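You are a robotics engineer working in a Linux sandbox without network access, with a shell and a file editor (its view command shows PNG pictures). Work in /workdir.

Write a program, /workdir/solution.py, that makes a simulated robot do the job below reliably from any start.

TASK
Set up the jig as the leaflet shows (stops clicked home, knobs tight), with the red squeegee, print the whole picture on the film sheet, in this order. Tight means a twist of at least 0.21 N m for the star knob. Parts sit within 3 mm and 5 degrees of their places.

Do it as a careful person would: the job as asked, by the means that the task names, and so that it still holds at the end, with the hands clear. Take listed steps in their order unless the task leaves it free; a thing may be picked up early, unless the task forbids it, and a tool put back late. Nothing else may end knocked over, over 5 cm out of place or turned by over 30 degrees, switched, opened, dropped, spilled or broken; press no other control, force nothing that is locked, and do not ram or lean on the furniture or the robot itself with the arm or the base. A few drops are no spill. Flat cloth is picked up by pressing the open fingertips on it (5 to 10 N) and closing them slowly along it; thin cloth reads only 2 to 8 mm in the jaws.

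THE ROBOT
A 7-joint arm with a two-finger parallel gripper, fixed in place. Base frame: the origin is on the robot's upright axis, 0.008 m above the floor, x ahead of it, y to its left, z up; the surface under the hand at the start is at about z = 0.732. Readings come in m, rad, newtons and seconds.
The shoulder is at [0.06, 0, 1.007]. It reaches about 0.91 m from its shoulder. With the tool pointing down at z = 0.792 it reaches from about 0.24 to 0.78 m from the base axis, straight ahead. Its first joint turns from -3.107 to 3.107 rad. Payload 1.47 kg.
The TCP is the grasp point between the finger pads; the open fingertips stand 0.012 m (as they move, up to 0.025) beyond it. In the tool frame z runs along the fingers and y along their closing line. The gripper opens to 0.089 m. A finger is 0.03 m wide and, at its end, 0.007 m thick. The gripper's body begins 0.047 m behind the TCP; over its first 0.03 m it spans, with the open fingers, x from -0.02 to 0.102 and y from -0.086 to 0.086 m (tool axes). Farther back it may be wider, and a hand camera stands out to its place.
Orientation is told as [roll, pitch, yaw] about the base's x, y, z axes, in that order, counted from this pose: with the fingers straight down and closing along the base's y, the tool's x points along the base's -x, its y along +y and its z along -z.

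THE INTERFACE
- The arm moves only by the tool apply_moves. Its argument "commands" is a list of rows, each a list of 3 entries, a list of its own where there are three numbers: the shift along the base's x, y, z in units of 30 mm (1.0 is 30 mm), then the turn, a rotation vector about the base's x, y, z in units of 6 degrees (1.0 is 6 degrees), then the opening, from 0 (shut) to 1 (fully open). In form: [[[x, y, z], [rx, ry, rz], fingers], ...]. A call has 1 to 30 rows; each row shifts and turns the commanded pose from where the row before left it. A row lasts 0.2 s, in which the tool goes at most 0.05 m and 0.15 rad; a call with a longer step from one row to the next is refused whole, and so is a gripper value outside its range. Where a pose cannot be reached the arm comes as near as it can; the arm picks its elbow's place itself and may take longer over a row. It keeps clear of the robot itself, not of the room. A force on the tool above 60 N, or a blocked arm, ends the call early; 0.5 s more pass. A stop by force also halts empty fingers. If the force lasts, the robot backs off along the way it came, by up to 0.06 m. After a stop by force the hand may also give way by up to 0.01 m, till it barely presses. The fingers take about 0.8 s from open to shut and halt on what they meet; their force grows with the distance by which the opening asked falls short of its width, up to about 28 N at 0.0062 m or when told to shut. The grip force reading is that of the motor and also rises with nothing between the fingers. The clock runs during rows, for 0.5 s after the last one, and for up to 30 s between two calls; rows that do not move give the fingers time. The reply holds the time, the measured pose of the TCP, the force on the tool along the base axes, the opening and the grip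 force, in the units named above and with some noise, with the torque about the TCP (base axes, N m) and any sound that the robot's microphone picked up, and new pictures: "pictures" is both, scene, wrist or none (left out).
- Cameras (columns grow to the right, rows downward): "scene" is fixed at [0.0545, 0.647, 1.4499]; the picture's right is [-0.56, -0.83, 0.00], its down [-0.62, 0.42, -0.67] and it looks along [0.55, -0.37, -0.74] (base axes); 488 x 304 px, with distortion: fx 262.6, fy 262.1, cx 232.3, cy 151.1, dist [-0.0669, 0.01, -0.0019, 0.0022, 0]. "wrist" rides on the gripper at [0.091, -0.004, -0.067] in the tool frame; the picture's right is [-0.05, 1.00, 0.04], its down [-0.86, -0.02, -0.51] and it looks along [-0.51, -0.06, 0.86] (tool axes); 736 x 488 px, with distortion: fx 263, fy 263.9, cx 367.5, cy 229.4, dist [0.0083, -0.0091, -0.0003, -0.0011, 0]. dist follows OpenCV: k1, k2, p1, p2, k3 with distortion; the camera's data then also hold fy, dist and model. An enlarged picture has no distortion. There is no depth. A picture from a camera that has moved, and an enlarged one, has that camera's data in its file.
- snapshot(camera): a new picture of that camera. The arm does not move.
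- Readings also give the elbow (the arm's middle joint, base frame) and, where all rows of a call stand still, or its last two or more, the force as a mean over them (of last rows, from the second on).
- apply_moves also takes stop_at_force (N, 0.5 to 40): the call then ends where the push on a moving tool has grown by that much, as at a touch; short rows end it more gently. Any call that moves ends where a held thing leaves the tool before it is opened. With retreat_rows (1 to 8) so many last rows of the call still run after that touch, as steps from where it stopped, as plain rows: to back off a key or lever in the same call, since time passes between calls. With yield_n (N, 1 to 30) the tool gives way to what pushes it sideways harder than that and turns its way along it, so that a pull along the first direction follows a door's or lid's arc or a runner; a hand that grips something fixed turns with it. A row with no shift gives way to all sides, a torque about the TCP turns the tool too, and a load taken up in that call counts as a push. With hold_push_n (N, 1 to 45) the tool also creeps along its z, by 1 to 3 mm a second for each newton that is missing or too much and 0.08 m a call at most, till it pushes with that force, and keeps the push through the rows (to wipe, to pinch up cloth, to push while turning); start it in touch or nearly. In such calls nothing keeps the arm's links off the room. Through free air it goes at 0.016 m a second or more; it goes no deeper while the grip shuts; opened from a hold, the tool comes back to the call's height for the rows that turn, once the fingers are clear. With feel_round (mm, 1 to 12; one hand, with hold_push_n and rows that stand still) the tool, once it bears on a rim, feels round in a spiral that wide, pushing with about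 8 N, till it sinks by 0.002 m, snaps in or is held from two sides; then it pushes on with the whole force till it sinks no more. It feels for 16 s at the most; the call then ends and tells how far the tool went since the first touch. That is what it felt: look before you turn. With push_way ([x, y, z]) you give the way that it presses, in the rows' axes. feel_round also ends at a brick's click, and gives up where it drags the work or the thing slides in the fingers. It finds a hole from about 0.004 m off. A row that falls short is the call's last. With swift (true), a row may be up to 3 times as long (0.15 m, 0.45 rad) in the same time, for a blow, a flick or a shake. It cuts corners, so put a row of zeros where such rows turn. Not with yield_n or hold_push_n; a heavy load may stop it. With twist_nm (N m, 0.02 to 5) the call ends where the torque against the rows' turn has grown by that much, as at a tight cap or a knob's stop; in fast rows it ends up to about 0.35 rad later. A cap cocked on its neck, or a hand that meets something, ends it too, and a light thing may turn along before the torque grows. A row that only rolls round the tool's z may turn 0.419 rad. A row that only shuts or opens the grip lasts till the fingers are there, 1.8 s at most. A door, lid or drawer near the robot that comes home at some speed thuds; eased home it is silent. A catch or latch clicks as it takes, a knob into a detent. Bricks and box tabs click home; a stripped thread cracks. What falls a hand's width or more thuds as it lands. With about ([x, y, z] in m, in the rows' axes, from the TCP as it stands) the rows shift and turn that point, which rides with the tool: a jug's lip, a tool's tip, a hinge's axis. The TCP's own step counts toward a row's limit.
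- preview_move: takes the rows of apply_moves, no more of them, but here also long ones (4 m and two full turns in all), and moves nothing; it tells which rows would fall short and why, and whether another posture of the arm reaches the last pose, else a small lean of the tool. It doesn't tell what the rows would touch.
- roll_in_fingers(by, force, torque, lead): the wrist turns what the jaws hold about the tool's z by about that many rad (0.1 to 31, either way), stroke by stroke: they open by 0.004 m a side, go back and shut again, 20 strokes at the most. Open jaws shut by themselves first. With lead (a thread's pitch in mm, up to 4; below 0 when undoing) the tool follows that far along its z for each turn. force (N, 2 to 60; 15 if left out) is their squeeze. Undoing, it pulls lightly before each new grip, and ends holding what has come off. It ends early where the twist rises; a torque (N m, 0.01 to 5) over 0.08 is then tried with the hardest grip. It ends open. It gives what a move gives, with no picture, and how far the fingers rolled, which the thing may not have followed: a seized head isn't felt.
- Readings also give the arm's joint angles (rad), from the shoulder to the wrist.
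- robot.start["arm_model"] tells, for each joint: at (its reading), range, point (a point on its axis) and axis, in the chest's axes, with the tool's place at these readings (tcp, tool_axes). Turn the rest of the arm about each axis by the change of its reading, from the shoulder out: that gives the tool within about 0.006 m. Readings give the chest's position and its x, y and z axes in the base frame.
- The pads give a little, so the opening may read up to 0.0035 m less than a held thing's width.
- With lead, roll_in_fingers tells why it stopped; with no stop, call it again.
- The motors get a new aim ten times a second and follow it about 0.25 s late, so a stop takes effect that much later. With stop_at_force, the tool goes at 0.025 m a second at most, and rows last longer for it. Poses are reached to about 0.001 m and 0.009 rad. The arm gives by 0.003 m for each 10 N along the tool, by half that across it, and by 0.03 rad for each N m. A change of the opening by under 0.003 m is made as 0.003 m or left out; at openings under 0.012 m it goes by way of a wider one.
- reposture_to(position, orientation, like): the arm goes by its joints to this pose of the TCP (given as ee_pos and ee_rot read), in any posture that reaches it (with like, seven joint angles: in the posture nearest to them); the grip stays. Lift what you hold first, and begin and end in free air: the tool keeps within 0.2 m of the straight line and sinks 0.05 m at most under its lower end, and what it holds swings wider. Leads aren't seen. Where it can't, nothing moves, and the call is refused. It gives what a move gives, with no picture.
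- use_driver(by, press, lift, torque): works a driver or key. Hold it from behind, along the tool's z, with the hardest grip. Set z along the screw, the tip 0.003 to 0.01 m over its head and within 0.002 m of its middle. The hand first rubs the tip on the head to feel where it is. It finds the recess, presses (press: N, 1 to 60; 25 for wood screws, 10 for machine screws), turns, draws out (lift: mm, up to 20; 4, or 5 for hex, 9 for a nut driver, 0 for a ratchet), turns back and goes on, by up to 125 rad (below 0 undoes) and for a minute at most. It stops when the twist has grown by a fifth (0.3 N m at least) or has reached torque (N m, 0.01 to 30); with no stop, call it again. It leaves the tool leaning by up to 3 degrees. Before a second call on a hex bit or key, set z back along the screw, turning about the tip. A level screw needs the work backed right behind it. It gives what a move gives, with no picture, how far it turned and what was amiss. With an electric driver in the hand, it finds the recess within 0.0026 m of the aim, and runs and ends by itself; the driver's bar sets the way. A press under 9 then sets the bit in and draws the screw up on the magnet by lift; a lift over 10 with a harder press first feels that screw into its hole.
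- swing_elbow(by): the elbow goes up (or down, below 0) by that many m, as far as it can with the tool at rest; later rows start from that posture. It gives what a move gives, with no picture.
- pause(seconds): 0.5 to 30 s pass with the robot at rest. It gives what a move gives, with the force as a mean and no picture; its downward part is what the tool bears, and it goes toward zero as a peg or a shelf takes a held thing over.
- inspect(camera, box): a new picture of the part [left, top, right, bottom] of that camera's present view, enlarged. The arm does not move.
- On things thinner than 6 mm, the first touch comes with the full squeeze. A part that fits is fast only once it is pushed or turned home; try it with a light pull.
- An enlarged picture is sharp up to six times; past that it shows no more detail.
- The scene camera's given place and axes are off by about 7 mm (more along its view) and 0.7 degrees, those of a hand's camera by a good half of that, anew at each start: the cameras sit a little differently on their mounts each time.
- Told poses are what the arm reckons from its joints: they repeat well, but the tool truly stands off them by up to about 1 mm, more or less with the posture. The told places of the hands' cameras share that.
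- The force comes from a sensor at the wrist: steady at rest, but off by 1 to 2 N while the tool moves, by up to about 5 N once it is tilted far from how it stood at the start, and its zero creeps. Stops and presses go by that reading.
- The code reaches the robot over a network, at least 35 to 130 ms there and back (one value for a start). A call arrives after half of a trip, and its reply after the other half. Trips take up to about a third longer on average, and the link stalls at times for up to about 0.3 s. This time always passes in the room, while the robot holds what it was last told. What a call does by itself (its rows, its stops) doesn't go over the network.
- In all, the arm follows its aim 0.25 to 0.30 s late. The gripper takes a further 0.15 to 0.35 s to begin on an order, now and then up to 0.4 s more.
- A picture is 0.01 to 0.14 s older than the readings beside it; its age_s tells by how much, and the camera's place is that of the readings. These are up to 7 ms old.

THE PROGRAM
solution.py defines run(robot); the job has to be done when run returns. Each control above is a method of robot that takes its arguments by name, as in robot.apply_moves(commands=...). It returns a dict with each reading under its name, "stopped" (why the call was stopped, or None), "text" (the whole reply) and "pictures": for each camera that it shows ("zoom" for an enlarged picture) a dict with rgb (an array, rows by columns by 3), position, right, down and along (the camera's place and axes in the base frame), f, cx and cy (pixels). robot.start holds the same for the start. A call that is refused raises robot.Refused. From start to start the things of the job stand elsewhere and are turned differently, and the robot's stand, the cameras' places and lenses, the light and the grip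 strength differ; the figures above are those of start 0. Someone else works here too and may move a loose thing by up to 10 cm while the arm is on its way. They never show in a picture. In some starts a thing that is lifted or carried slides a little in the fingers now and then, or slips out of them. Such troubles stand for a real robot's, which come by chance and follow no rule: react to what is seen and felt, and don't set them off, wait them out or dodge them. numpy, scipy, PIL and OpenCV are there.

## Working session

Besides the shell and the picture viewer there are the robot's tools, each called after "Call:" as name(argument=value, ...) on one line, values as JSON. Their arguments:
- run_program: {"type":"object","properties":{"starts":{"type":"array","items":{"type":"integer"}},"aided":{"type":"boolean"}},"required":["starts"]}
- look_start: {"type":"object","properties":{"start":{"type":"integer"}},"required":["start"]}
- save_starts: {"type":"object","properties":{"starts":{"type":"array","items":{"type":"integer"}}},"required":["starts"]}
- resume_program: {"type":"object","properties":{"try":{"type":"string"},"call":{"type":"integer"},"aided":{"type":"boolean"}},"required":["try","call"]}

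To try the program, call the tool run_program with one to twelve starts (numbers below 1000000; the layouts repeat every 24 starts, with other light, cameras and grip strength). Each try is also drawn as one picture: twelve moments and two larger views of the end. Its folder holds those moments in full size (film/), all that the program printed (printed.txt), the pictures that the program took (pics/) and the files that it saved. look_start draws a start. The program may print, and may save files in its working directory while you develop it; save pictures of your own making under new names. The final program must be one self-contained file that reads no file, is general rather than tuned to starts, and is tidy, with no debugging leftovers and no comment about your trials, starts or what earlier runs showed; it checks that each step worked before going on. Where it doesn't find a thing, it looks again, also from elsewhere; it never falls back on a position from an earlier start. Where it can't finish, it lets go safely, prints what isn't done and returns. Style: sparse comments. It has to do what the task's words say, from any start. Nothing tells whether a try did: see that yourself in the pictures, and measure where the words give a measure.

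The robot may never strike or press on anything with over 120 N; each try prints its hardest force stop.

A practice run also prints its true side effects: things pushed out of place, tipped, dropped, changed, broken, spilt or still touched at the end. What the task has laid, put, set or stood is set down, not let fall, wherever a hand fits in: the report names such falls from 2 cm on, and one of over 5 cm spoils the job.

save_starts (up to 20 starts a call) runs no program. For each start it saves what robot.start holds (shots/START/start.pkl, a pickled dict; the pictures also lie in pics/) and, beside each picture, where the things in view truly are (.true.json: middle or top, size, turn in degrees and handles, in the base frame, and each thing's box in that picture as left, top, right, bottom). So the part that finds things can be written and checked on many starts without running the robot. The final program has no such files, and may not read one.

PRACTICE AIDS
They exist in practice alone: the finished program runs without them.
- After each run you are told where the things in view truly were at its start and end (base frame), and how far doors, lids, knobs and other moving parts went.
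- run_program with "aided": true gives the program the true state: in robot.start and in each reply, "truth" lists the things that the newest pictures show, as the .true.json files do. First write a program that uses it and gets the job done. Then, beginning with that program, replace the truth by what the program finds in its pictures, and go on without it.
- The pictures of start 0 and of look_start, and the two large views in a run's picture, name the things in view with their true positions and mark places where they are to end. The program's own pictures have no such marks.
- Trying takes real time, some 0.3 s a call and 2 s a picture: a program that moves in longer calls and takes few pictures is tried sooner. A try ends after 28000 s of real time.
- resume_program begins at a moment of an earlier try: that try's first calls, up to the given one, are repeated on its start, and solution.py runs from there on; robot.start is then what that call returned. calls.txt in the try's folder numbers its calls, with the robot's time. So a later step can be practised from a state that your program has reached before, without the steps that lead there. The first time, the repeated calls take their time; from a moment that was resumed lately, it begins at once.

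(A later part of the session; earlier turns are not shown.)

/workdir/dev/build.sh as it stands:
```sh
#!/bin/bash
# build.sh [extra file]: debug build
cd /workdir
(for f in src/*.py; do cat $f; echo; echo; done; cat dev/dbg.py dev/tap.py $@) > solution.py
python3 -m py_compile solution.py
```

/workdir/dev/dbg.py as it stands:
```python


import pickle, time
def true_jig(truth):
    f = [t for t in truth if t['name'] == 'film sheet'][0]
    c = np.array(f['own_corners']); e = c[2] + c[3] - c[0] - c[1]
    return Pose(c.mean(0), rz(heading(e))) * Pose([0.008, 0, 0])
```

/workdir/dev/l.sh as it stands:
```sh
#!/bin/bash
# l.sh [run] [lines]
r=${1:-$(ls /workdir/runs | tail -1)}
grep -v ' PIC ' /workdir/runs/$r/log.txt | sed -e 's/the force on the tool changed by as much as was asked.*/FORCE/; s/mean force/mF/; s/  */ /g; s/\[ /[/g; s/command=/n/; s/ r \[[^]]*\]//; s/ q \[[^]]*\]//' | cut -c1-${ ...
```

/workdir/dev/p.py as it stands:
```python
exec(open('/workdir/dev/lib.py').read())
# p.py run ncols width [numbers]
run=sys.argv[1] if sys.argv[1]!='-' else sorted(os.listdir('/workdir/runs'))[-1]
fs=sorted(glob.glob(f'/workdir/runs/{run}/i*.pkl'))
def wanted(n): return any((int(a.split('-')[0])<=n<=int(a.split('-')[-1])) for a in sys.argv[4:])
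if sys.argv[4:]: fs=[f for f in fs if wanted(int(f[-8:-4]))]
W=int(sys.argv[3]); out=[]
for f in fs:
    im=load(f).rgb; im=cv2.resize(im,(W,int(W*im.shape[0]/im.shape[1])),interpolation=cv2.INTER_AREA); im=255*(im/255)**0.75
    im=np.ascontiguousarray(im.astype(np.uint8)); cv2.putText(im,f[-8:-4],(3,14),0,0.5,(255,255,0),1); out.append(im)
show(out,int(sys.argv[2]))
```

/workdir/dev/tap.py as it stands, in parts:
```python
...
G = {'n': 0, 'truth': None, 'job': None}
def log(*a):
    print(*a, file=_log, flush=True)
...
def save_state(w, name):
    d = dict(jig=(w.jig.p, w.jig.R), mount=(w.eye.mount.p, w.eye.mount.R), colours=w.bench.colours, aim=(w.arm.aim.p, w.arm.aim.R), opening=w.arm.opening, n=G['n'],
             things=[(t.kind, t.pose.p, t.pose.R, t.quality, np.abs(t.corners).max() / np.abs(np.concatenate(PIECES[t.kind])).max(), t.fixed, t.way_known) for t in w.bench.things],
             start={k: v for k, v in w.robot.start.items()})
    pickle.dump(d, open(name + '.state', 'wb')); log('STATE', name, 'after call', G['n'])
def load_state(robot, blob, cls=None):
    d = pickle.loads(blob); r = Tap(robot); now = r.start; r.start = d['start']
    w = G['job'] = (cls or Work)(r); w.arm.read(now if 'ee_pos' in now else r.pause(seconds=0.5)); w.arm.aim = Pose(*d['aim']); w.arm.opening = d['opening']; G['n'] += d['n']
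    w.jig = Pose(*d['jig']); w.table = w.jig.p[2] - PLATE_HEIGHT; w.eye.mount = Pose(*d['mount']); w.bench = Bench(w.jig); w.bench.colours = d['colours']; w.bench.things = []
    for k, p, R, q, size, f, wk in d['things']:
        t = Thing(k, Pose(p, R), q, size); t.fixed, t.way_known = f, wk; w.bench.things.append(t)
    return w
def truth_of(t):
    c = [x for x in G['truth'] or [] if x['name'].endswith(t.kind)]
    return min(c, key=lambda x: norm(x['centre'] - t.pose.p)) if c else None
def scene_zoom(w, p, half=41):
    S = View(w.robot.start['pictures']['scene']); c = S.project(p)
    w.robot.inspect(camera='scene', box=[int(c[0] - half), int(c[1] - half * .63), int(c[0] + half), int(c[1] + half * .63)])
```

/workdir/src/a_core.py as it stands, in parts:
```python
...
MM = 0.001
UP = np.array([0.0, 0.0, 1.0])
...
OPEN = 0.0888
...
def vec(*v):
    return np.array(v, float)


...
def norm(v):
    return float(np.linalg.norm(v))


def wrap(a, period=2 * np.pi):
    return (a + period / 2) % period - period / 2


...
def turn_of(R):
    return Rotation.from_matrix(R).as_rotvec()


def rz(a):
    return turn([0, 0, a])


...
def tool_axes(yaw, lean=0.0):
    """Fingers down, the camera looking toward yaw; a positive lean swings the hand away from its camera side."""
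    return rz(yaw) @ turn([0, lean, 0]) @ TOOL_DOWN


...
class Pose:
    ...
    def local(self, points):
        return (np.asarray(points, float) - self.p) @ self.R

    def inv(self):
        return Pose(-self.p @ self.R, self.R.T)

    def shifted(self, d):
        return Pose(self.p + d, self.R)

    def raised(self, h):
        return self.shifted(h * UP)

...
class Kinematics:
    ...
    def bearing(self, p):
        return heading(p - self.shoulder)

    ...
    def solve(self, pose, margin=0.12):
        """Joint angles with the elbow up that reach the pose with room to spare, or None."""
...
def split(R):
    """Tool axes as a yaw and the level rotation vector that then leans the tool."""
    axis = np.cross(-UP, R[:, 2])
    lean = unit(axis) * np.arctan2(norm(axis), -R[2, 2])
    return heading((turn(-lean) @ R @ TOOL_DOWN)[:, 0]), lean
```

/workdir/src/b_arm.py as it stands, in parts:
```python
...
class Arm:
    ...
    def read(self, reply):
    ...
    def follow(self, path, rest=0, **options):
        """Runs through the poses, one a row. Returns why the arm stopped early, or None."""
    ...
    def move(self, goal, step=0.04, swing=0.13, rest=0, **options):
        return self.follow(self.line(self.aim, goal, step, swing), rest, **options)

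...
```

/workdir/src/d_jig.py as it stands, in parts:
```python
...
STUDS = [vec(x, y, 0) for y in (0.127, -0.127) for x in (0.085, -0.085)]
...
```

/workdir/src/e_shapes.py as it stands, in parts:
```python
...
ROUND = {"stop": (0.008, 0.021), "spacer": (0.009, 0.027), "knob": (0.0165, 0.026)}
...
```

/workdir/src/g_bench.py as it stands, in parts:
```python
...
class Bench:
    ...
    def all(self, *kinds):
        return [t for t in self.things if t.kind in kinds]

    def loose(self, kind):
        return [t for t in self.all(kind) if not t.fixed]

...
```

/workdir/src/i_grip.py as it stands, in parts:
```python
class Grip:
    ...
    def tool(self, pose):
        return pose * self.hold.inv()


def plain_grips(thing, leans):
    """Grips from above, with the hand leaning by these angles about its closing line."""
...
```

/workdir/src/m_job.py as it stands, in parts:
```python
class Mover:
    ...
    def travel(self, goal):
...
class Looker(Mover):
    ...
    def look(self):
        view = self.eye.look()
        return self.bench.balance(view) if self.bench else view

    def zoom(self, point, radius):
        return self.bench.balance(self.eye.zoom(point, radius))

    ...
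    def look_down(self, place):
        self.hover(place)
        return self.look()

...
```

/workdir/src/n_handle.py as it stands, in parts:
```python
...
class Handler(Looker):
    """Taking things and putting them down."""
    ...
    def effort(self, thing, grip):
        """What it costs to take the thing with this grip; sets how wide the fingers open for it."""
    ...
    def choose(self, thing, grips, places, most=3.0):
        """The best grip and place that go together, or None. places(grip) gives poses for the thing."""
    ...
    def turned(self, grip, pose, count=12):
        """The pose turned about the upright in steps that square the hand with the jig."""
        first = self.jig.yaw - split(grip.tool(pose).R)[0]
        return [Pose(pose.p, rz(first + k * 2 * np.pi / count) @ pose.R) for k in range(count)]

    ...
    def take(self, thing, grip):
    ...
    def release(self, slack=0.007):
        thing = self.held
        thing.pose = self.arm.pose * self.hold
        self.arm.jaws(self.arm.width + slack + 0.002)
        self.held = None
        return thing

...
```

```bash
cd /workdir && python3 - <<'E'
import cv2,glob,numpy as np
fs=sorted(glob.glob('runs/005_start0/pics/*.png'))[2:]
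ims=[]
for f in fs:
    im=cv2.resize(cv2.imread(f),(300,199),interpolation=cv2.INTER_AREA); cv2.putText(im,f.split('/')[-1][:3],(3,14),0,0.5,(0,255,255),1); ims.append(im)
while len(ims)%5: ims.append(ims[0]*0)
cv2.imwrite('v/a.png',np.vstack([np.hstack(ims[i:i+5]) for i in range(0,len(ims),5)]))
E
```

```text
(no output)
```

View /workdir/v/a.png

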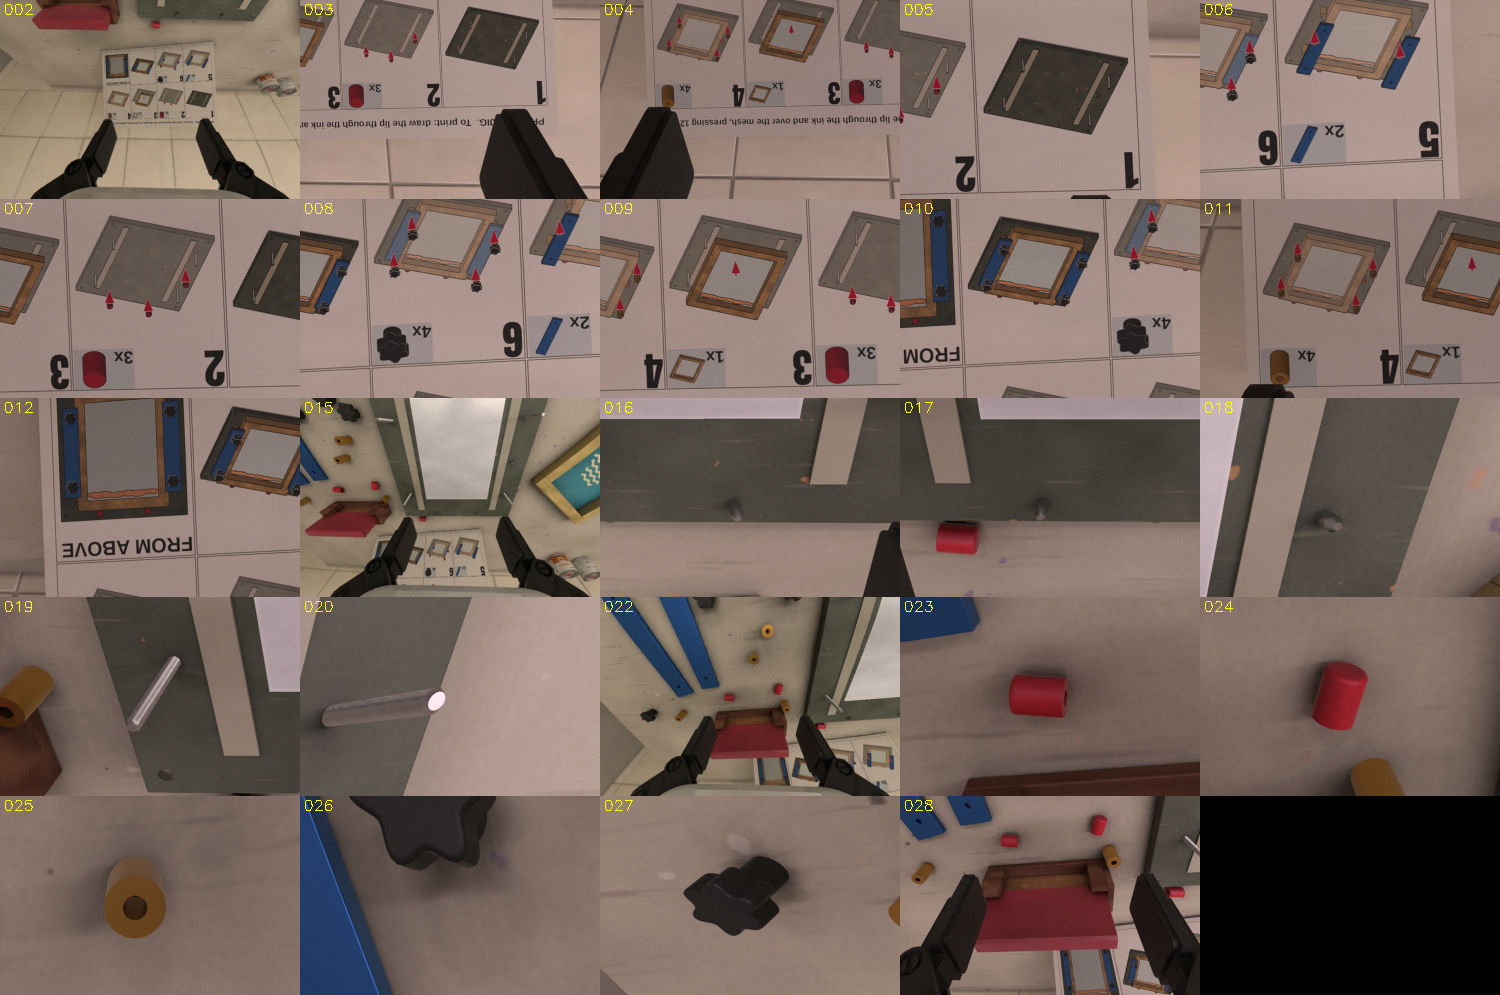

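```bash
cd /workdir && cat > dev/x1.py <<'E'
class Work(Handler):
    def refit(s,t):
        if t.kind in ROUND: return Handler.refit(s,t)
        v=s.look(); p=t.pose
        x=truth_of(t); log(x, p.p, p.yaw)
        t.pose=Pose([*x['centre'][:2],p.p[2]],rz(p.yaw+wrap(np.radians(x['yaw']+90)-p.yaw,np.pi)))
def jt(w,t):
    x=truth_of(t)
    if x: log('TRUTH',t.kind,(w.jig.local(x['centre'])*1000).round(1),x['yaw']-np.degrees(w.jig.yaw),x['tilt'],x['foot_top_z'],{k:v for k,v in x.items() if k not in('centre','yaw','tilt','foot_top_z','size','name','box')})
def run(robot):
    w=load_state(robot,open('/workdir/runs/017_start0/s7.state','rb').read()); arm=w.arm; J=w.jig; B=w.bench
    arm.aim=arm.pose; arm.opening=OPEN
    place=J([0.04,0.03,0.28]); w.travel(Pose(place, tool_axes(w.kin.bearing(place) + np.pi + 2.75, -0.75)))
    L=B.all('leaflet')[0]; w.look(); w.zoom(L.pose([0.27,-0.12,0]),0.07)
    t=B.all('squeegee')[0]
    grips=plain_grips(t,(0,))
    for g in grips: log(w.effort(t,g), split(g.tool(t.pose).R)[0], w.kin.solve(g.tool(t.pose)), w.kin.solve(g.tool(J*Pose([0.11,0,0.05]))), w.kin.solve(g.tool(J*Pose([-0.1,0,0.05]))))
    grip=min(grips,key=lambda g:abs(w.kin.solve(g.tool(t.pose),0)[6]))
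    w.take(t,grip); home=t.pose; w.look()
    arm.move(arm.aim.raised(0.09),0.015,rest=3); w.look(); jt(w,t); scene_zoom(w,arm.pose.p-0.04*UP,30)
    flip=rz(0 if abs(wrap(home.yaw-J.yaw))<1.5 else np.pi)
    P=lambda x,h=0: J*Pose([x,0,0.003+0.049+h],flip)*w.hold.inv()
    w.travel(Pose(J([0.0,0.2,0.25]),rz(0.9)@P(0).R)); scene_zoom(w,arm.pose.p-0.04*UP,41)
    w.travel(P(0.108,0.04)); w.look(); scene_zoom(w,arm.pose.p-0.08*UP,41)
    save_state(w,'s8')
    arm.move(P(0.108,-0.004),0.004,stop_at_force=4); w.look(); scene_zoom(w,arm.pose.p-0.08*UP,41); jt(w,t)
    arm.follow([arm.aim]*5,hold_push_n=14)
    for i in range(4):
        arm.move(arm.aim.shifted(J.R@vec(-0.048,0,0)),0.008,hold_push_n=14); w.look(); jt(w,t)
    scene_zoom(w,J.p,60)
    log('aim',J.local(arm.aim.p))
    arm.move(arm.aim.raised(0.06),0.015,rest=2); w.look(); scene_zoom(w,J.p,60)
    log(G['truth'])
    H=home*w.hold.inv()
    w.travel(H.raised(0.07)); arm.move(H.raised(-0.002),0.005,stop_at_force=4); w.release(); arm.move(arm.aim.raised(0.06)); w.look(); jt(w,t)
    w.look_down(J([0,0,0.28]))
E
dev/build.sh dev/x1.py
```

```text
(no output)
```

Call:
resume_program(try="017_start0", call=162, aided=true)

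```text
start 0: the program crashed; ended at 541 s after 36 calls; force stops 0; side effects: none; picture: runs/018_start0/film.png
truly, at the start (base frame, m): teal printing screen middle [0.483, 0.517, 0.745], turned 56.0 degrees; brass spacer middle [0.624, -0.059, 0.746], turned 92.0 degrees; brass spacer middle [0.466, -0.109, 0.746], turned -10.0 degrees; brass spacer middle [0.508, -0.131, 0.746], turned 160.0 degrees; brass spacer middle [0.651, -0.326, 0.746], turned 72.0 degrees; clamp bar middle [0.465, -0.247, 0.737], turned -82.0 degrees; clamp bar middle [0.487, -0.328, 0.737], turned -73.0 degrees; register stop middle [0.601, -0.192, 0.74], turned -80.0 degrees; register stop middle [0.58, -0.079, 0.74], turned 170.0 degrees; star knob middle [0.418, -0.199, 0.745], turned 90.0 degrees; star knob middle [0.415, -0.074, 0.745], turned -97.0 degrees; star knob middle [0.392, -0.115, 0.745], turned 98.0 degrees; star knob middle [0.649, -0.411, 0.745], turned -14.0 degrees; red squeegee middle [0.667, -0.146, 0.789], turned -86.0 degrees; film sheet middle [0.492, 0.141, 0.75], its own corners [[0.375, 0.218, 0.75], [0.389, 0.048, 0.75], [0.608, 0.065, 0.75], [0.595, 0.235, 0.75]], 100% lying open
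truly, at the end (base frame, m): teal printing screen middle [0.5, 0.142, 0.765], turned -85.0 degrees; brass spacer middle [0.624, -0.059, 0.746], turned 92.0 degrees; brass spacer middle [0.425, 0.009, 0.764], turned 135.0 degrees; brass spacer middle [0.651, -0.326, 0.746], turned 72.0 degrees; clamp bar middle [0.51, 0.015, 0.782], turned -86.0 degrees; clamp bar middle [0.487, -0.328, 0.737], turned -73.0 degrees; register stop middle [0.648, 0.214, 0.761], turned 69.0 degrees; register stop middle [0.58, -0.079, 0.74], turned 170.0 degrees; register stop middle [0.698, 0.045, 0.74], turned 89.0 degrees; star knob middle [0.418, -0.199, 0.745], turned 90.0 degrees; star knob middle [0.594, 0.022, 0.799], turned -169.0 degrees; star knob middle [0.392, -0.115, 0.745], turned 98.0 degrees; star knob middle [0.649, -0.411, 0.745], turned -14.0 degrees; red squeegee middle [0.666, -0.147, 0.851], turned -86.0 degrees; film sheet middle [0.492, 0.141, 0.75], its own corners [[0.375, 0.218, 0.75], [0.389, 0.048, 0.75], [0.608, 0.065, 0.75], [0.595, 0.235, 0.75]], 100% lying open; leaflet middle [0.876, 0.072, 0.859], turned -82.0 degrees
Traceback (most recent call last):
  File "solution.py", line 1381, in run
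    w.travel(H.raised(0.07)); arm.move(H.raised(-0.002),0.005,stop_at_force=4); w.release(); arm.move(arm.aim.raised(0.06)); w.look(); jt(w,t)
    ~~~~~~~~^^^^^^^^^^^^^^^^
  File "solution.py", line 1092, in travel
    raise Failed(f"the arm did not arrive ({stopped})")
<run_path>.Failed: the arm did not arrive (None)
```

```bash
cd /workdir && dev/l.sh 018_start0 60 330; python3 dev/p.py - 4 380
```

```text
163 492s travel n30 p [60. -19.9 222.6] F [-0.7 0.4 -0.3] T [-0.06 -0.12 -0.02] w88.8 g0.1
164 495s travel n16 p [40.4 29.9 278.5] F [-1. -0.1 -0.4] T [-0. -0.16 0.03] w88.8 g0.1
0.061006188164182754 1.6881180159293048 [-0.2333 0.6563 0. 1.5136 -0.0001 0.9716 1.2201] [0.2687 0.4698 0. 1.7845 -0.0001 0.8873 1.7571] [0.3753 -0.1342 0. 2.5903 -0.0001 0.6854 1.8636]
0.09607322937600209 -1.4534746376604881 [-0.2333 0.6567 0. 1.513 -0.0001 0.9719 -1.9215] [0.2686 0.47 0. 1.7841 -0.0001 0.8875 -1.3846] [0.3751 -0.134 0. 2.5901 -0.0001 0.6855 -1.2781]
167 502s take/travel n30 p [134.8 -199.5 161.2] F [-0.6 0.3 0.3] T [-0.06 -0.07 -0.01] w35.5 g0.1
168 505s take/travel n12 p [142. -300.1 118.2] F [0. 0.6 0.5] T [-0.1 -0. 0. ] w35.5 g0.0
{'name': 'red squeegee', 'centre': [0.667, -0.146, 0.789], 'size': [0.15, 0.098, 0.022], 'yaw': -86.0, 'tilt': 90, 'foot_top_z': [0.74, 0.838]} [0.6659 -0.1442 0.7893] 0.117321689134408
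170 506s take n2 p [143.1 -301.3 99. ] F [-0.2 0.1 0.8] T [-0.03 -0.03 -0.01] w35.5 g0.1
171 508s take/move n6 stop_at=6 p [142.7 -301.4 77.9] F [-0.1 0.2 0.6] T [-0.02 0. 0. ] w35.5 g0.1
172 510s take/jaws n1 p [142.7 -301.4 78. ] F [0. 0.1 0.7] T [0. 0.01 0.01] w22.1 g27.6 mF: [-0.2, 0.2, 0.64]
174 512s move n9 p [142.8 -301.5 168.2] F [-0.4 0.3 -1.6] T [-0.04 -0.06 -0.01] w22.1 g27.7 mF: [-0.42, 0.43, -1.38]
TRUTH squeegee [142.9 -300.9 129.3] -90.72203763274743 90 [0.83, 0.928] {}
177 518s travel n25 p [0.6 200.1 247.4] F [-0.6 0.2 -1.6] T [-0.05 -0.09 -0.01] w22.1 g27.9
179 521s travel n12 p [108.1 -1.2 127.1] F [-0.4 0.3 -1.4] T [-0.06 -0.04 0. ] w22.1 g27.8
STATE s8 after call 181
182 524s move n11 stop_at=4 p [107.8 -0.7 92.7] F [-0.2 0.2 -1.6] T [-0.04 -0.02 -0.01] w22.1 g28.1 stopped in row 11: FORCE
TRUTH squeegee [107.6 0.1 54.3] -89.72203763274743 90 [0.755, 0.853] {}
185 526s n5 hold_pu=14 p [110.6 -0.5 92.6] F [-1.8 0. 11.3] T [-0.05 0.08 0.03] w22.1 g27.7 mF: [-2.23, 0.08, 10.13]
186 527s move n6 hold_pu=14 p [66.4 -1.1 92.7] F [2.1 0.3 12.8] T [-0.12 -0.21 0.04] w22.1 g28.1
TRUTH squeegee [67.4 -0.6 54.3] -89.72203763274743 89 [0.754, 0.853] {}
188 529s move n6 hold_pu=14 p [18.1 -0.7 92.4] F [2.8 0.1 12. ] T [-0.14 -0.21 0.01] w22.1 g27.9
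TRUTH squeegee [18.3 0.4 54.3] -89.72203763274743 89 [0.754, 0.853] {}
190 531s move n6 hold_pu=14 p [-31.5 -0.7 92.4] F [2.5 0.2 11.4] T [-0.16 -0.18 0.01] w22.1 g27.8
TRUTH squeegee [-30.9 0.5 54.3] -89.72203763274743 89 [0.754, 0.853] {}
192 533s move n6 hold_pu=14 p [-79.3 -0.7 92.7] F [2.4 0.1 12.5] T [-0.15 -0.18 0.03] w22.1 g27.9
TRUTH squeegee [-78. 0.4 54.3] -89.72203763274743 89 [0.754, 0.853] {}
aim [-0.0842 -0.0007 0.0927]
195 535s move n7 p [-84.6 -2.8 144.6] F [-0.4 0.2 -2. ] T [-0.04 -0.05 -0.01] w22.1 g28.2 mF: [-0.37, 0.12, -1.65]
[{'name': 'teal printing screen', 'centre': [0.5, 0.142, 0.765], 'size': [0.23, 0.29, 0.025], 'yaw': -85.0, 'tilt': 0, 'foot_top_z': [0.752, 0.777]}, {'name': 'brass spacer', 'centre': [0.425, 0.009, 0.764], 'size': [0.018, 0.018, 0.027], 'yaw': 135.0, 'tilt': 0, 'foot_top_z': [0.75, 0.777]}, {'name': 'brass spacer', 'centre': [
198 541s travel n23 p [142.1 -303.2 139.5] F [-0.5 0.3 -1.5] T [-0.05 -0.08 -0.01] w22.1 g28.0
```

View /workdir/v/a.png

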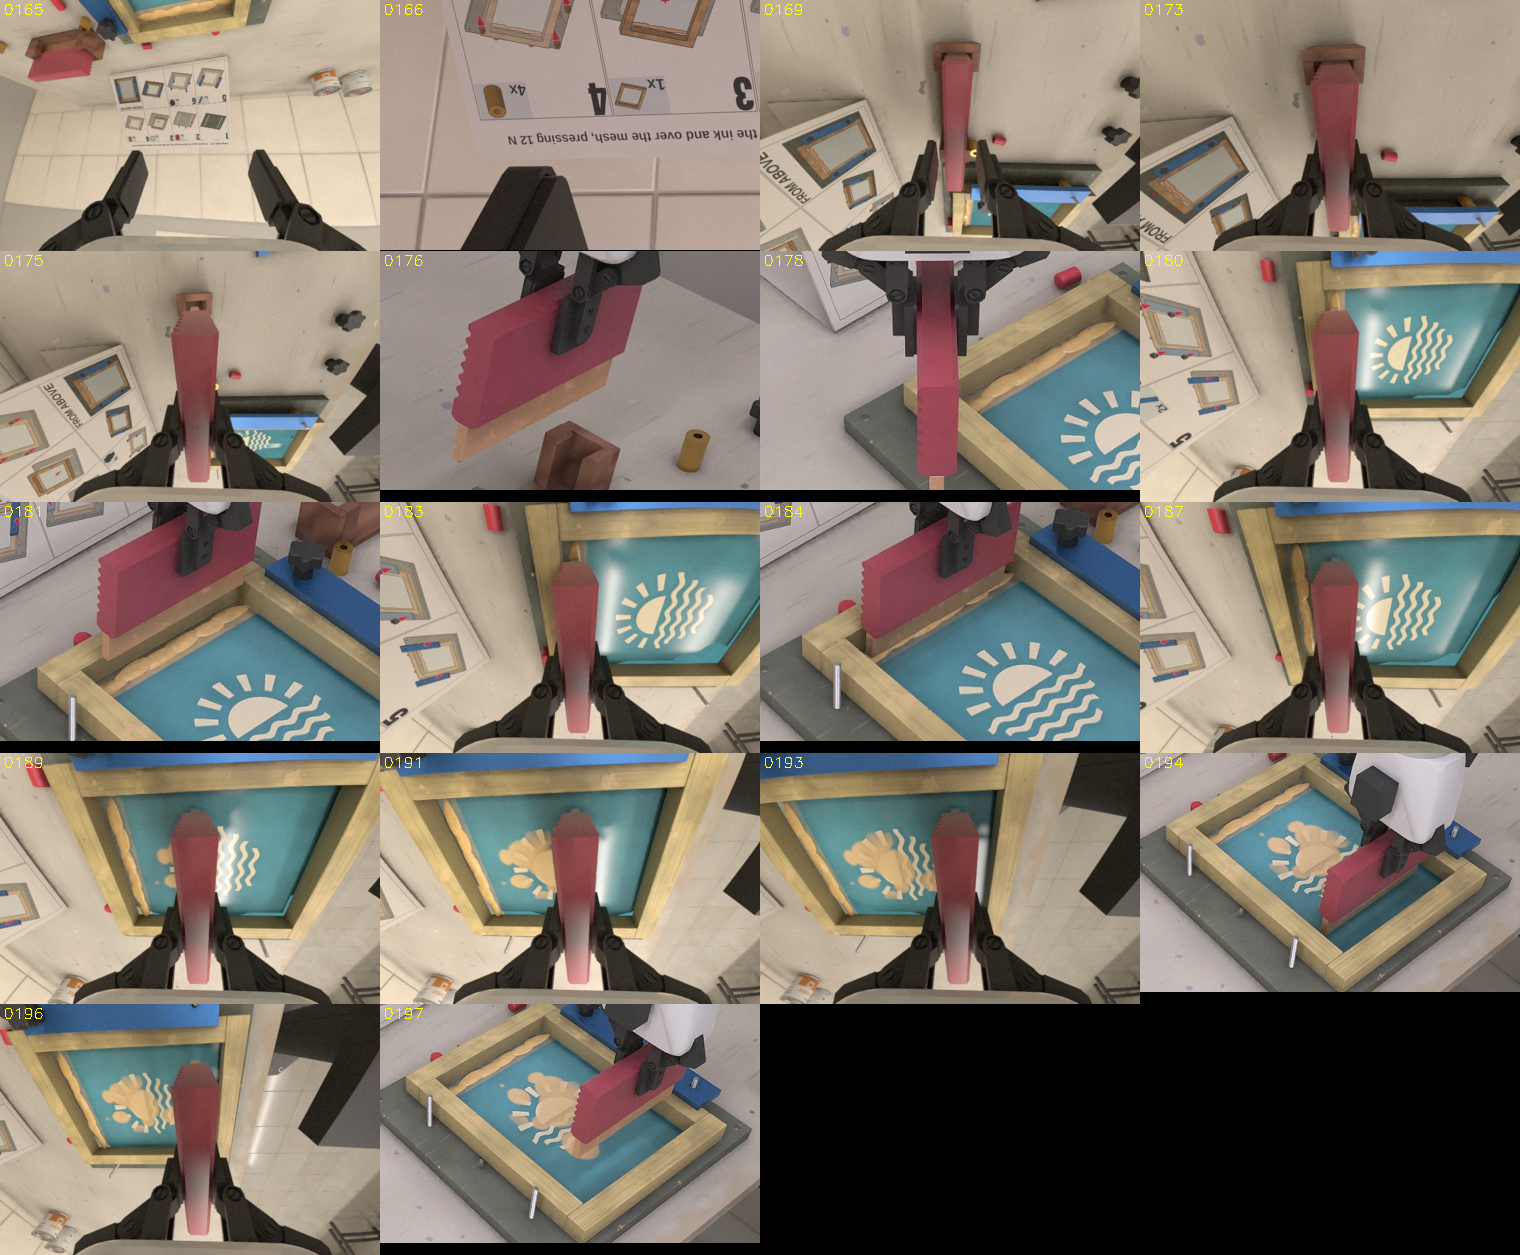

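```bash
cd /workdir && python3 dev/p.py - 2 760 194 197 196 176
```

```text
(no output)
```

View /workdir/v/a.png

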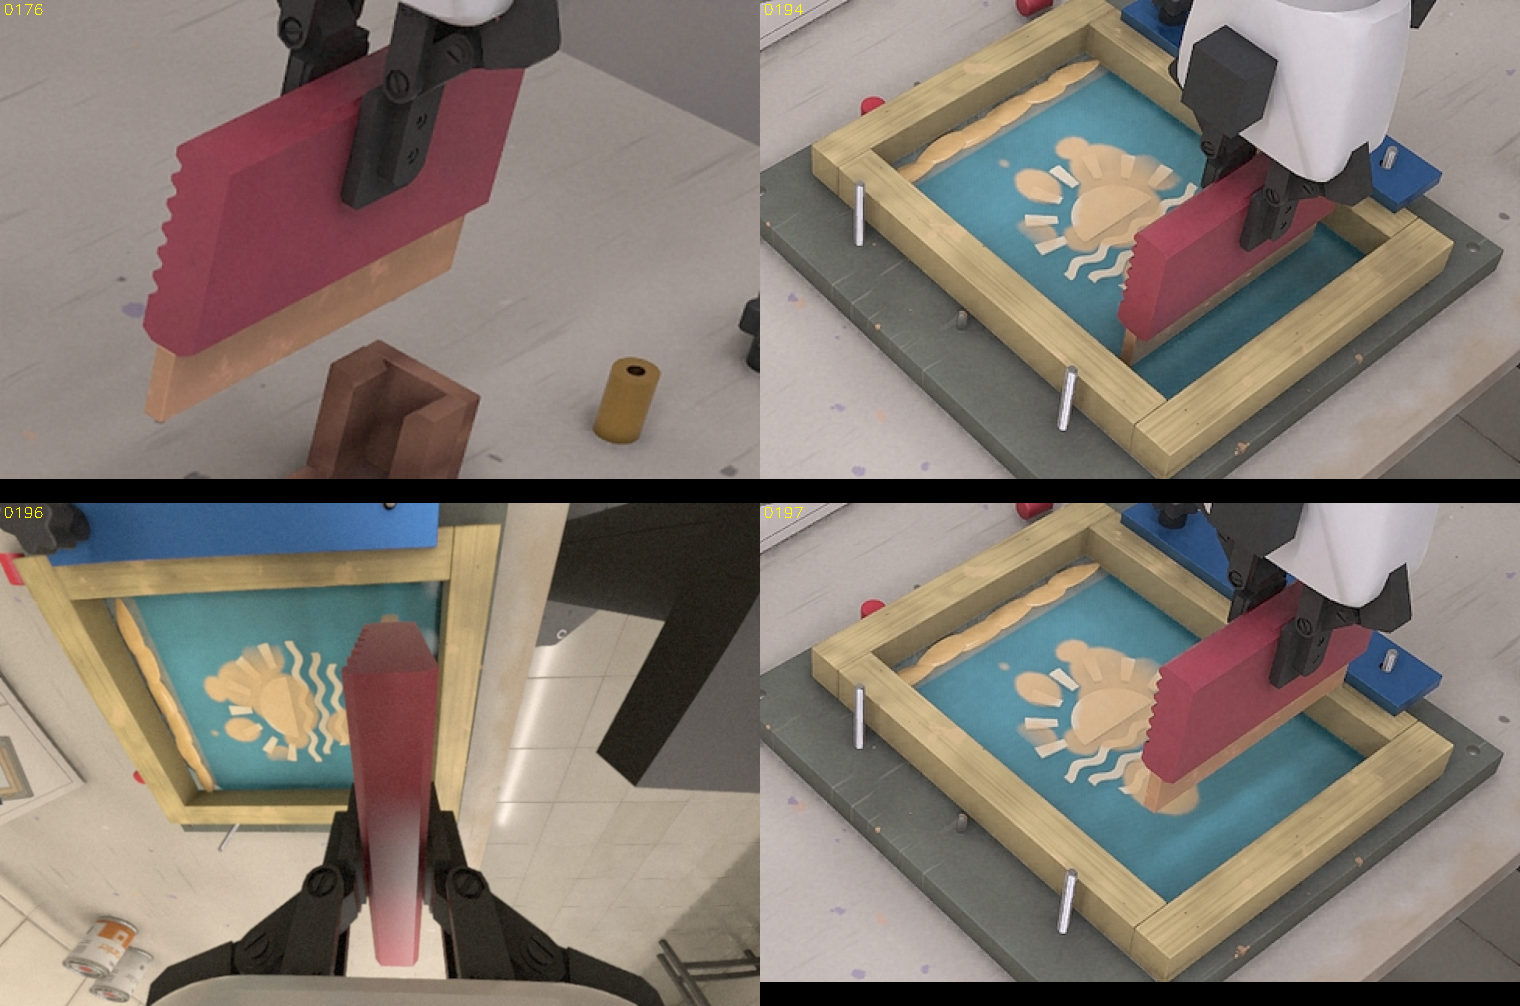

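```bash
cd /workdir && for r in runs/008_*; do echo $r $(stat -c %y $(ls $r/i*.pkl | head -1) | cut -c12-19) $(stat -c %y $(ls $r/i*.pkl | tail -1)| cut -c12-19) $(stat -c %y $r/solution.py| cut -c12-19) $(stat -c %y $r/film.png| cut -c12-19); done; grep -h settle runs/01[1-4]_start0/log.txt | sed -e 's/ F .*//' | head -50; grep -h -A2 feel_ro runs/01*/log.txt | cut -c1-600
```

```text
runs/008_start1 16:56:30 16:57:18 16:56:23 00:00:00
runs/008_start10 16:56:43 16:57:31 16:56:37 00:00:00
runs/008_start2 16:56:42 16:57:31 16:56:35 00:00:00
runs/008_start4 16:56:30 16:57:19 16:56:24 00:00:00
runs/008_start5 16:56:30 16:57:19 16:56:24 00:00:00
runs/008_start6 16:56:35 00:00:00
runs/008_start7 16:56:42 16:57:31 16:56:37 00:00:00
runs/008_start8 16:56:32 16:57:21 16:56:24 00:00:00
44 117s settle/move  command=4 p [  68.7 -371.4    7.7] r [0.002, 1.052, -1.674]
53 131s settle/move  command=3 p [163.2  47.4  56.1] r [0.0, -0.522, 2.337]
54 132s settle  command=1 p [164.   46.8  56. ] r [0.0, -0.522, 2.337]
55 133s settle  command=1 p [164.9  46.4  56.1] r [0.0, -0.522, 2.337]
56 134s settle  command=1 p [164.9  46.5  56.2] r [0.0, -0.522, 2.337]
57 134s settle  command=1 p [163.2  46.4  56.8] r [0.009, -0.51, 2.342]
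58 135s settle  command=1 p [164.   46.1  56.2] r [0.0, -0.522, 2.337]
62 161s settle/move  command=3 p [152.1  79.7  40.8] r [-0.002, -0.574, -1.492]
63 162s settle  command=1 p [152.1  79.7  41. ] r [-0.002, -0.574, -1.492]
64 162s settle  command=1 p [153.   78.8  40.9] r [-0.002, -0.574, -1.492]
65 163s settle  command=1 p [153.6  79.7  40.8] r [-0.002, -0.574, -1.491]
66 164s settle  command=1 p [152.7  80.4  42. ] r [-0.002, -0.574, -1.492]
67 165s settle  command=1 p [153.9  79.3  40.6] r [0.005, -0.567, -1.487]
108 263s   command=3 hold_pu=8 feel_ro=4 p [  84.4 -135.9   35.6] r [-0.005, -0.021, 1.649] F [-1.5 10.4  7.7] T [0.06 0.02 0.01] w16.8 g27.7 q [ 0.4  0.5 -0.4  2.   0.3  0.7  1.3] mean force: [-1.14, 0.85, 6.6] the tool went since the first touch: [-0.0004, -0.0006, -0.0008]
109 263s move  command=1 stop_at=5 p [  84.4 -136.    35.6] r [-0.005, -0.021, 1.649] F [-2.4 10.6  9.7] T [0.09 0.06 0.01] w16.8 g27.9 q [ 0.4  0.5 -0.4  2.   0.3  0.7  1.3]
z -0.0017998229082640815ls: cannot access 'runs/008_start6/i*.pkl': No such file or directory
stat: missing operand
Try 'stat --help' for more information.
ls: cannot access 'runs/008_start6/i*.pkl': No such file or directory
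stat: missing operand
Try 'stat --help' for more information.
```

```bash
cd /workdir && cat > dev/x1.py <<'E'
class Work(Handler): pass
def jt(w,t):
    x=truth_of(t)
    if x: log('TRUTH',t.kind,(w.jig.local(x['centre'])*1000).round(1),x['yaw']-np.degrees(w.jig.yaw),x['tilt'])
def run(robot):
    w=load_state(robot,open('/workdir/runs/015_start0/s4.state','rb').read()); arm=w.arm; J=w.jig; B=w.bench
    for t in B.things: t.pose.p[2]+=0.00065
    w.table+=0.00065; B.top.p[2]+=0.00065
    t=min(B.loose('spacer'),key=lambda t:norm(t.pose.p-J.p-[-.1,-.1,0])); stud=J(STUDS[2])
    grip,place=w.choose(t,plain_grips(t,(0,)),lambda g:w.turned(g,Pose(stud+UP*0.0135),4))
    w.take(t,grip); P=place*w.hold.inv(); log('hold',w.hold.p); w.zoom(t.pose.p,0.025); t.pose=place
    w.travel(P.raised(0.07)); w.zoom(stud+UP*0.065,0.035)
    save_state(w,'s9')
    A=arm.aim; out=[]
    for ax in (0,1):
        for d in [0,0,0.2,0.4,0.6,0.8,1,1.2,1.4,1.6,1.8,2,2,1.7,1.4,1.1,.8,.5,.2,0,5,0,5,0,-5,0,-5,0]:
            arm.follow([A.shifted(np.eye(3)[ax]*d*MM)],1); log('ERR',ax,d,((arm.pose.p-A.p)*1000).round(1),(turn_of(arm.pose.R@A.R.T)*1000).round(0))
    for i in range(4):
        arm.follow([A.raised(0.005),A.raised(0.005),A],1); log('ERRZ',((arm.pose.p-A.p)*1000).round(1),(turn_of(arm.pose.R@A.R.T)*1000).round(0))
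    for off in ((2,0),(0,2),(-2,-1.5)):
        Q=P.shifted(vec(*off,0)*MM)
        arm.move(Q.raised(0.056),0.01,rest=1)
        arm.move(Q.raised(0.04),0.003,stop_at_force=4); log('z',arm.pose.p[2]-P.p[2])
        arm.follow([arm.aim]*3,hold_push_n=5,feel_round=4); log('z',arm.pose.p[2]-P.p[2]); w.zoom(stud+UP*0.03,0.035); jt(w,t)
        arm.aim=arm.pose
        arm.follow([arm.aim]*2)
        arm.move(arm.aim.raised(P.p[2]+0.07-arm.aim.p[2]),0.01,rest=2); log('DRIFT',(arm.pose.p-arm.aim.p)*1000); arm.aim=arm.pose; w.zoom(stud+UP*0.065,0.035)
E
dev/build.sh dev/x1.py
```

```text
(no output)
```

Call:
resume_program(try="015_start0", call=99, aided=true)

```text
start 0: the program ran to its end; ended at 342 s after 89 calls; force stops 0; side effects: pj spacer1 is still touched; picture: runs/019_start0/film.png
truly, at the start (base frame, m): teal printing screen middle [0.483, 0.517, 0.745], turned 56.0 degrees; brass spacer middle [0.624, -0.059, 0.746], turned 92.0 degrees; brass spacer middle [0.466, -0.109, 0.746], turned -10.0 degrees; brass spacer middle [0.508, -0.131, 0.746], turned 160.0 degrees; brass spacer middle [0.651, -0.326, 0.746], turned 72.0 degrees; clamp bar middle [0.465, -0.247, 0.737], turned -82.0 degrees; clamp bar middle [0.487, -0.328, 0.737], turned -73.0 degrees; register stop middle [0.601, -0.192, 0.74], turned -80.0 degrees; register stop middle [0.58, -0.079, 0.74], turned 170.0 degrees; star knob middle [0.418, -0.199, 0.745], turned 90.0 degrees; star knob middle [0.415, -0.074, 0.745], turned -97.0 degrees; star knob middle [0.392, -0.115, 0.745], turned 98.0 degrees; star knob middle [0.649, -0.411, 0.745], turned -14.0 degrees; red squeegee middle [0.667, -0.146, 0.789], turned -86.0 degrees; film sheet middle [0.492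, 0.141, 0.75], its own corners [[0.375, 0.218, 0.75], [0.389, 0.048, 0.75], [0.608, 0.065, 0.75], [0.595, 0.235, 0.75]], 100% lying open
truly, at the end (base frame, m): teal printing screen middle [0.5, 0.142, 0.765], turned -85.0 degrees; brass spacer middle [0.624, -0.059, 0.746], turned 92.0 degrees; brass spacer middle [0.594, 0.022, 0.833], turned -62.0 degrees; brass spacer middle [0.508, -0.131, 0.746], turned 160.0 degrees; brass spacer middle [0.651, -0.326, 0.746], turned 72.0 degrees; clamp bar middle [0.465, -0.247, 0.737], turned -82.0 degrees; clamp bar middle [0.487, -0.328, 0.737], turned -73.0 degrees; register stop middle [0.58, -0.079, 0.74], turned 170.0 degrees; register stop middle [0.698, 0.045, 0.74], turned 89.0 degrees; star knob middle [0.418, -0.199, 0.745], turned 90.0 degrees; star knob middle [0.415, -0.074, 0.745], turned -97.0 degrees; star knob middle [0.392, -0.115, 0.745], turned 98.0 degrees; star knob middle [0.649, -0.411, 0.745], turned -14.0 degrees; red squeegee middle [0.667, -0.146, 0.789], turned -86.0 degrees; film sheet middle [0.492, 0.141, 0.75], its own corners [[0.375, 0.218, 0.75], [0.389, 0.048, 0.75], [0.608, 0.065, 0.75], [0.595, 0.235, 0.75]], 100% lying open; leaflet middle [0.876, 0.072, 0.859], turned -82.0 degrees
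```

```bash
cd /workdir && grep ERR runs/019_start0/log.txt | sed 's/  */ /g; s/ERR //' | paste - - - ; dev/l.sh 019_start0 30 300
```

```text
0 0 [1. 0.6 0.9] [-2. 2. 2.]	0 0 [1.1 0.6 0.9] [-2. 2. 2.]	0 0.2 [1.1 0.6 0.9] [-2. 2. 2.]
0 0.4 [1.1 0.6 0.9] [-2. 2. 2.]	0 0.6 [1.1 0.6 0.9] [-2. 2. 2.]	0 0.8 [1.9 0.2 0.8] [-2. 2. 2.]
0 1 [1.9 0.2 0.8] [-2. 2. 2.]	0 1.2 [1.9 0.2 0.8] [-2. 2. 2.]	0 1.4 [2.2 1.1 0.4] [-2. 2. 2.]
0 1.6 [2.2 1. 0.5] [-2. 2. 2.]	0 1.8 [2.2 1.1 0.5] [-2. 2. 2.]	0 2 [3.3 0.4 0.4] [-2. 2. 2.]
0 2 [3.2 0.4 0.4] [-2. 2. 2.]	0 1.7 [3.3 0.4 0.4] [-2. 2. 2.]	0 1.4 [2.3 1. 1.2] [-2. 2. 2.]
0 1.1 [2.3 0.9 1. ] [-2. 2. 2.]	0 0.8 [1.8 0.2 0.7] [-2. 2. 2.]	0 0.5 [1.8 0.2 0.6] [-2. 2. 2.]
0 0.2 [1.8 0.2 0.7] [-2. 2. 2.]	0 0 [1.1 0.6 0.5] [-2. 2. 2.]	0 5 [ 5.7 -0.1 0.5] [-2. 2. 2.]
0 0 [0.9 0.8 0.7] [-2. 2. 2.]	0 5 [5.6 0. 0.2] [-2. 2. 2.]	0 0 [1. 0.5 0.5] [-2. 2. 2.]
0 -5 [-4.7 0.1 1. ] [-2. 2. 2.]	0 0 [0.6 0.6 0.8] [-2. 2. 2.]	0 -5 [-4.1 0.8 0.6] [-2. 2. 2.]
0 0 [0.8 0.4 0.5] [-2. 2. 2.]	1 0 [0.9 0.5 0.5] [-2. 2. 2.]	1 0 [0.9 0.5 0.5] [-2. 2. 2.]
1 0.2 [0.9 0.5 0.5] [-2. 2. 2.]	1 0.4 [0.9 0.5 0.5] [-2. 2. 2.]	1 0.6 [0.9 0.5 0.5] [-2. 2. 2.]
1 0.8 [1.3 1.1 0.4] [-2. 2. 2.]	1 1 [1.3 1. 0.5] [-2. 2. 2.]	1 1.2 [0.8 1.8 0.2] [-2. 2. 2.]
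1 1.4 [0.8 1.7 0.2] [-2. 2. 2.]	1 1.6 [0.8 1.7 0.2] [-2. 2. 2.]	1 1.8 [0.8 1.7 0.2] [-2. 2. 2.]
1 2 [1.3 2.8 1.3] [-2. 2. 2.]	1 2 [1.2 2.7 1.3] [-2. 2. 2.]	1 1.7 [1.3 2.7 1.3] [-2. 2. 2.]
1 1.4 [0.5 1.7 1.1] [-2. 2. 2.]	1 1.1 [0.5 1.7 1. ] [-2. 2. 2.]	1 0.8 [0.5 1.7 1. ] [-2. 2. 2.]
1 0.5 [1.5 1.3 0.6] [-2. 2. 2.]	1 0.2 [1.1 0.5 0.8] [-2. 2. 2.]	1 0 [1.1 0.5 0.8] [-2. 2. 2.]
1 5 [0.7 5.6 0.7] [-2. 2. 2.]	1 0 [1. 0.5 0.3] [-2. 2. 2.]	1 5 [1.1 5.2 0.3] [-2. 2. 2.]
1 0 [0.6 0.6 0.8] [-2. 2. 2.]	1 -5 [ 1.1 -5.1 0.7] [-2. 2. 2.]	1 0 [0.8 0.2 0.4] [-2. 2. 2.]
1 -5 [ 0.9 -4. 0.4] [-2. 2. 2.]	1 0 [1. 0.6 1.2] [-2. 2. 2.]	ERRZ [1.3 0.3 0.8] [-2. 2. 2.]
ERRZ [1.1 0.5 0.7] [-2. 2. 2.]	ERRZ [1.3 0.4 0.8] [-2. 2. 2.]	ERRZ [1.2 0.3 0.3] [-2. 2. 2.]
ERRZ [1.3 0.4 0.8] [-2. 2. 2.]
167 294s n4 p [86.2 -134.9 106.9] F [-0.3 0.3 0.2] T [-0.05 -0.04 0. ] w16.8 g28.3
ERRZ [1.2 0.3 0.3] [-2. 2. 2.]
168 295s move n3 p [88.3 -134.8 93.3] F [-0.6 0.4 0.1] T [-0.09 -0.07 0. ] w16.8 g28.2
169 297s move n6 stop_at=4 p [88.8 -135.2 86.1] F [-0.4 0.4 1.1] T [-0.07 -0.07 0. ] w16.8 g27.8 stopped in row 5: FORCE
z 0.049450000000000105
170 304s n3 hold_pu=5 feel_ro=4 p [84.8 -135.1 37.3] F [-0.6 0.4 0.8] T [-0.07 -0.07 0. ] w16.8 g28.2 mF: [-0.81, 0.19, 1.83] the tool went since the first touch: [-0.0037, -0.0005, -0.049] stopped in row 3: it sank and bears again, or is held from two sides; the commanded pose is now the measured o
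z 0.0006500000000001505
TRUTH spacer [85. -127.5 14.3] -67.72203763274743 0
172 306s n2 p [84.9 -135.1 37.3] F [-0.3 0.6 0.6] T [-0.09 -0.06 0. ] w16.8 g28.3 mF: [-0.48, 0.57, 0.69]
173 308s move n9 p [84.9 -134.6 106.1] F [-0.2 0.7 0. ] T [-0.11 -0.03 0. ] w16.8 g28.2 mF: [-0.43, 0.59, -0.04]
DRIFT [0.1 0.5 -0.55]
175 309s move n3 p [85.4 -134.2 93.2] F [-0.3 0.4 0. ] T [-0.05 -0.04 -0.01] w16.8 g28.0
176 311s move n6 stop_at=4 p [85. -134.1 84.9] F [-2.1 -0.8 1.8] T [-0.07 0.02 0.02] w16.8 g28.1 stopped in row 6: FORCE
z 0.048250000000000126
177 318s n3 hold_pu=5 feel_ro=4 p [83.9 -135. 37.3] F [-0.7 0.5 0.8] T [-0.09 -0.01 -0.01] w16.8 g27.8 mF: [-1.16, -0.18, 1.31] the tool went since the first touch: [-0.0014, -0.0005, -0.0473] stopped in row 3: it sank and bears again, or is held from two sides; the commanded pose is now the measure
z 0.0006500000000001505
TRUTH spacer [85.1 -126.5 14.3] -68.72203763274743 1
179 319s n2 p [84. -135.1 37.3] F [-0.4 0.5 0.5] T [-0.08 -0.02 -0.01] w16.8 g27.7 mF: [-0.52, 0.43, 0.77]
180 321s move n9 p [84.1 -135.9 106.3] F [-0.1 0.2 0.1] T [-0.04 -0.02 -0.02] w16.8 g28.1 mF: [-0.28, 0.35, 0.17]
DRIFT [0.3 -0.8 -0.35]
182 322s move n3 p [82.8 -136.3 92.5] F [-0.6 0.4 0.2] T [-0.09 -0.08 -0.01] w16.8 g27.5
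183 324s move n6 stop_at=4 p [83.2 -136. 76.4] F [-0.4 0.4 0.2] T [-0.07 -0.07 -0.01] w16.8 g27.9
z 0.03975000000000006
184 338s n3 hold_pu=5 feel_ro=4 p [83.7 -135.7 37.3] F [-0.6 0.1 1. ] T [-0.03 -0.03 -0.01] w16.8 g28.1 mF: [-0.42, 0.52, 3.56] the tool went since the first touch: [-0.0001, 0.0004, 0.0] stopped in row 3: it sank and bears again, or is held from two sides; the commanded pose is now the measured one
z 0.0006500000000001505
TRUTH spacer [84. -127.4 14.3] -66.72203763274743 1
186 339s n2 p [84. -135.8 37.3] F [-0.4 0.5 0.7] T [-0.1 -0.03 -0.01] w16.8 g27.6 mF: [-0.44, 0.31, 0.8]
187 342s move n9 p [84.2 -135.5 106.4] F [-0.3 0.6 -0.1] T [-0.11 -0.06 0. ] w16.8 g28.0 mF: [-0.53, 0.41, 0.06]
DRIFT [0.5 0.3 -0.25]
```

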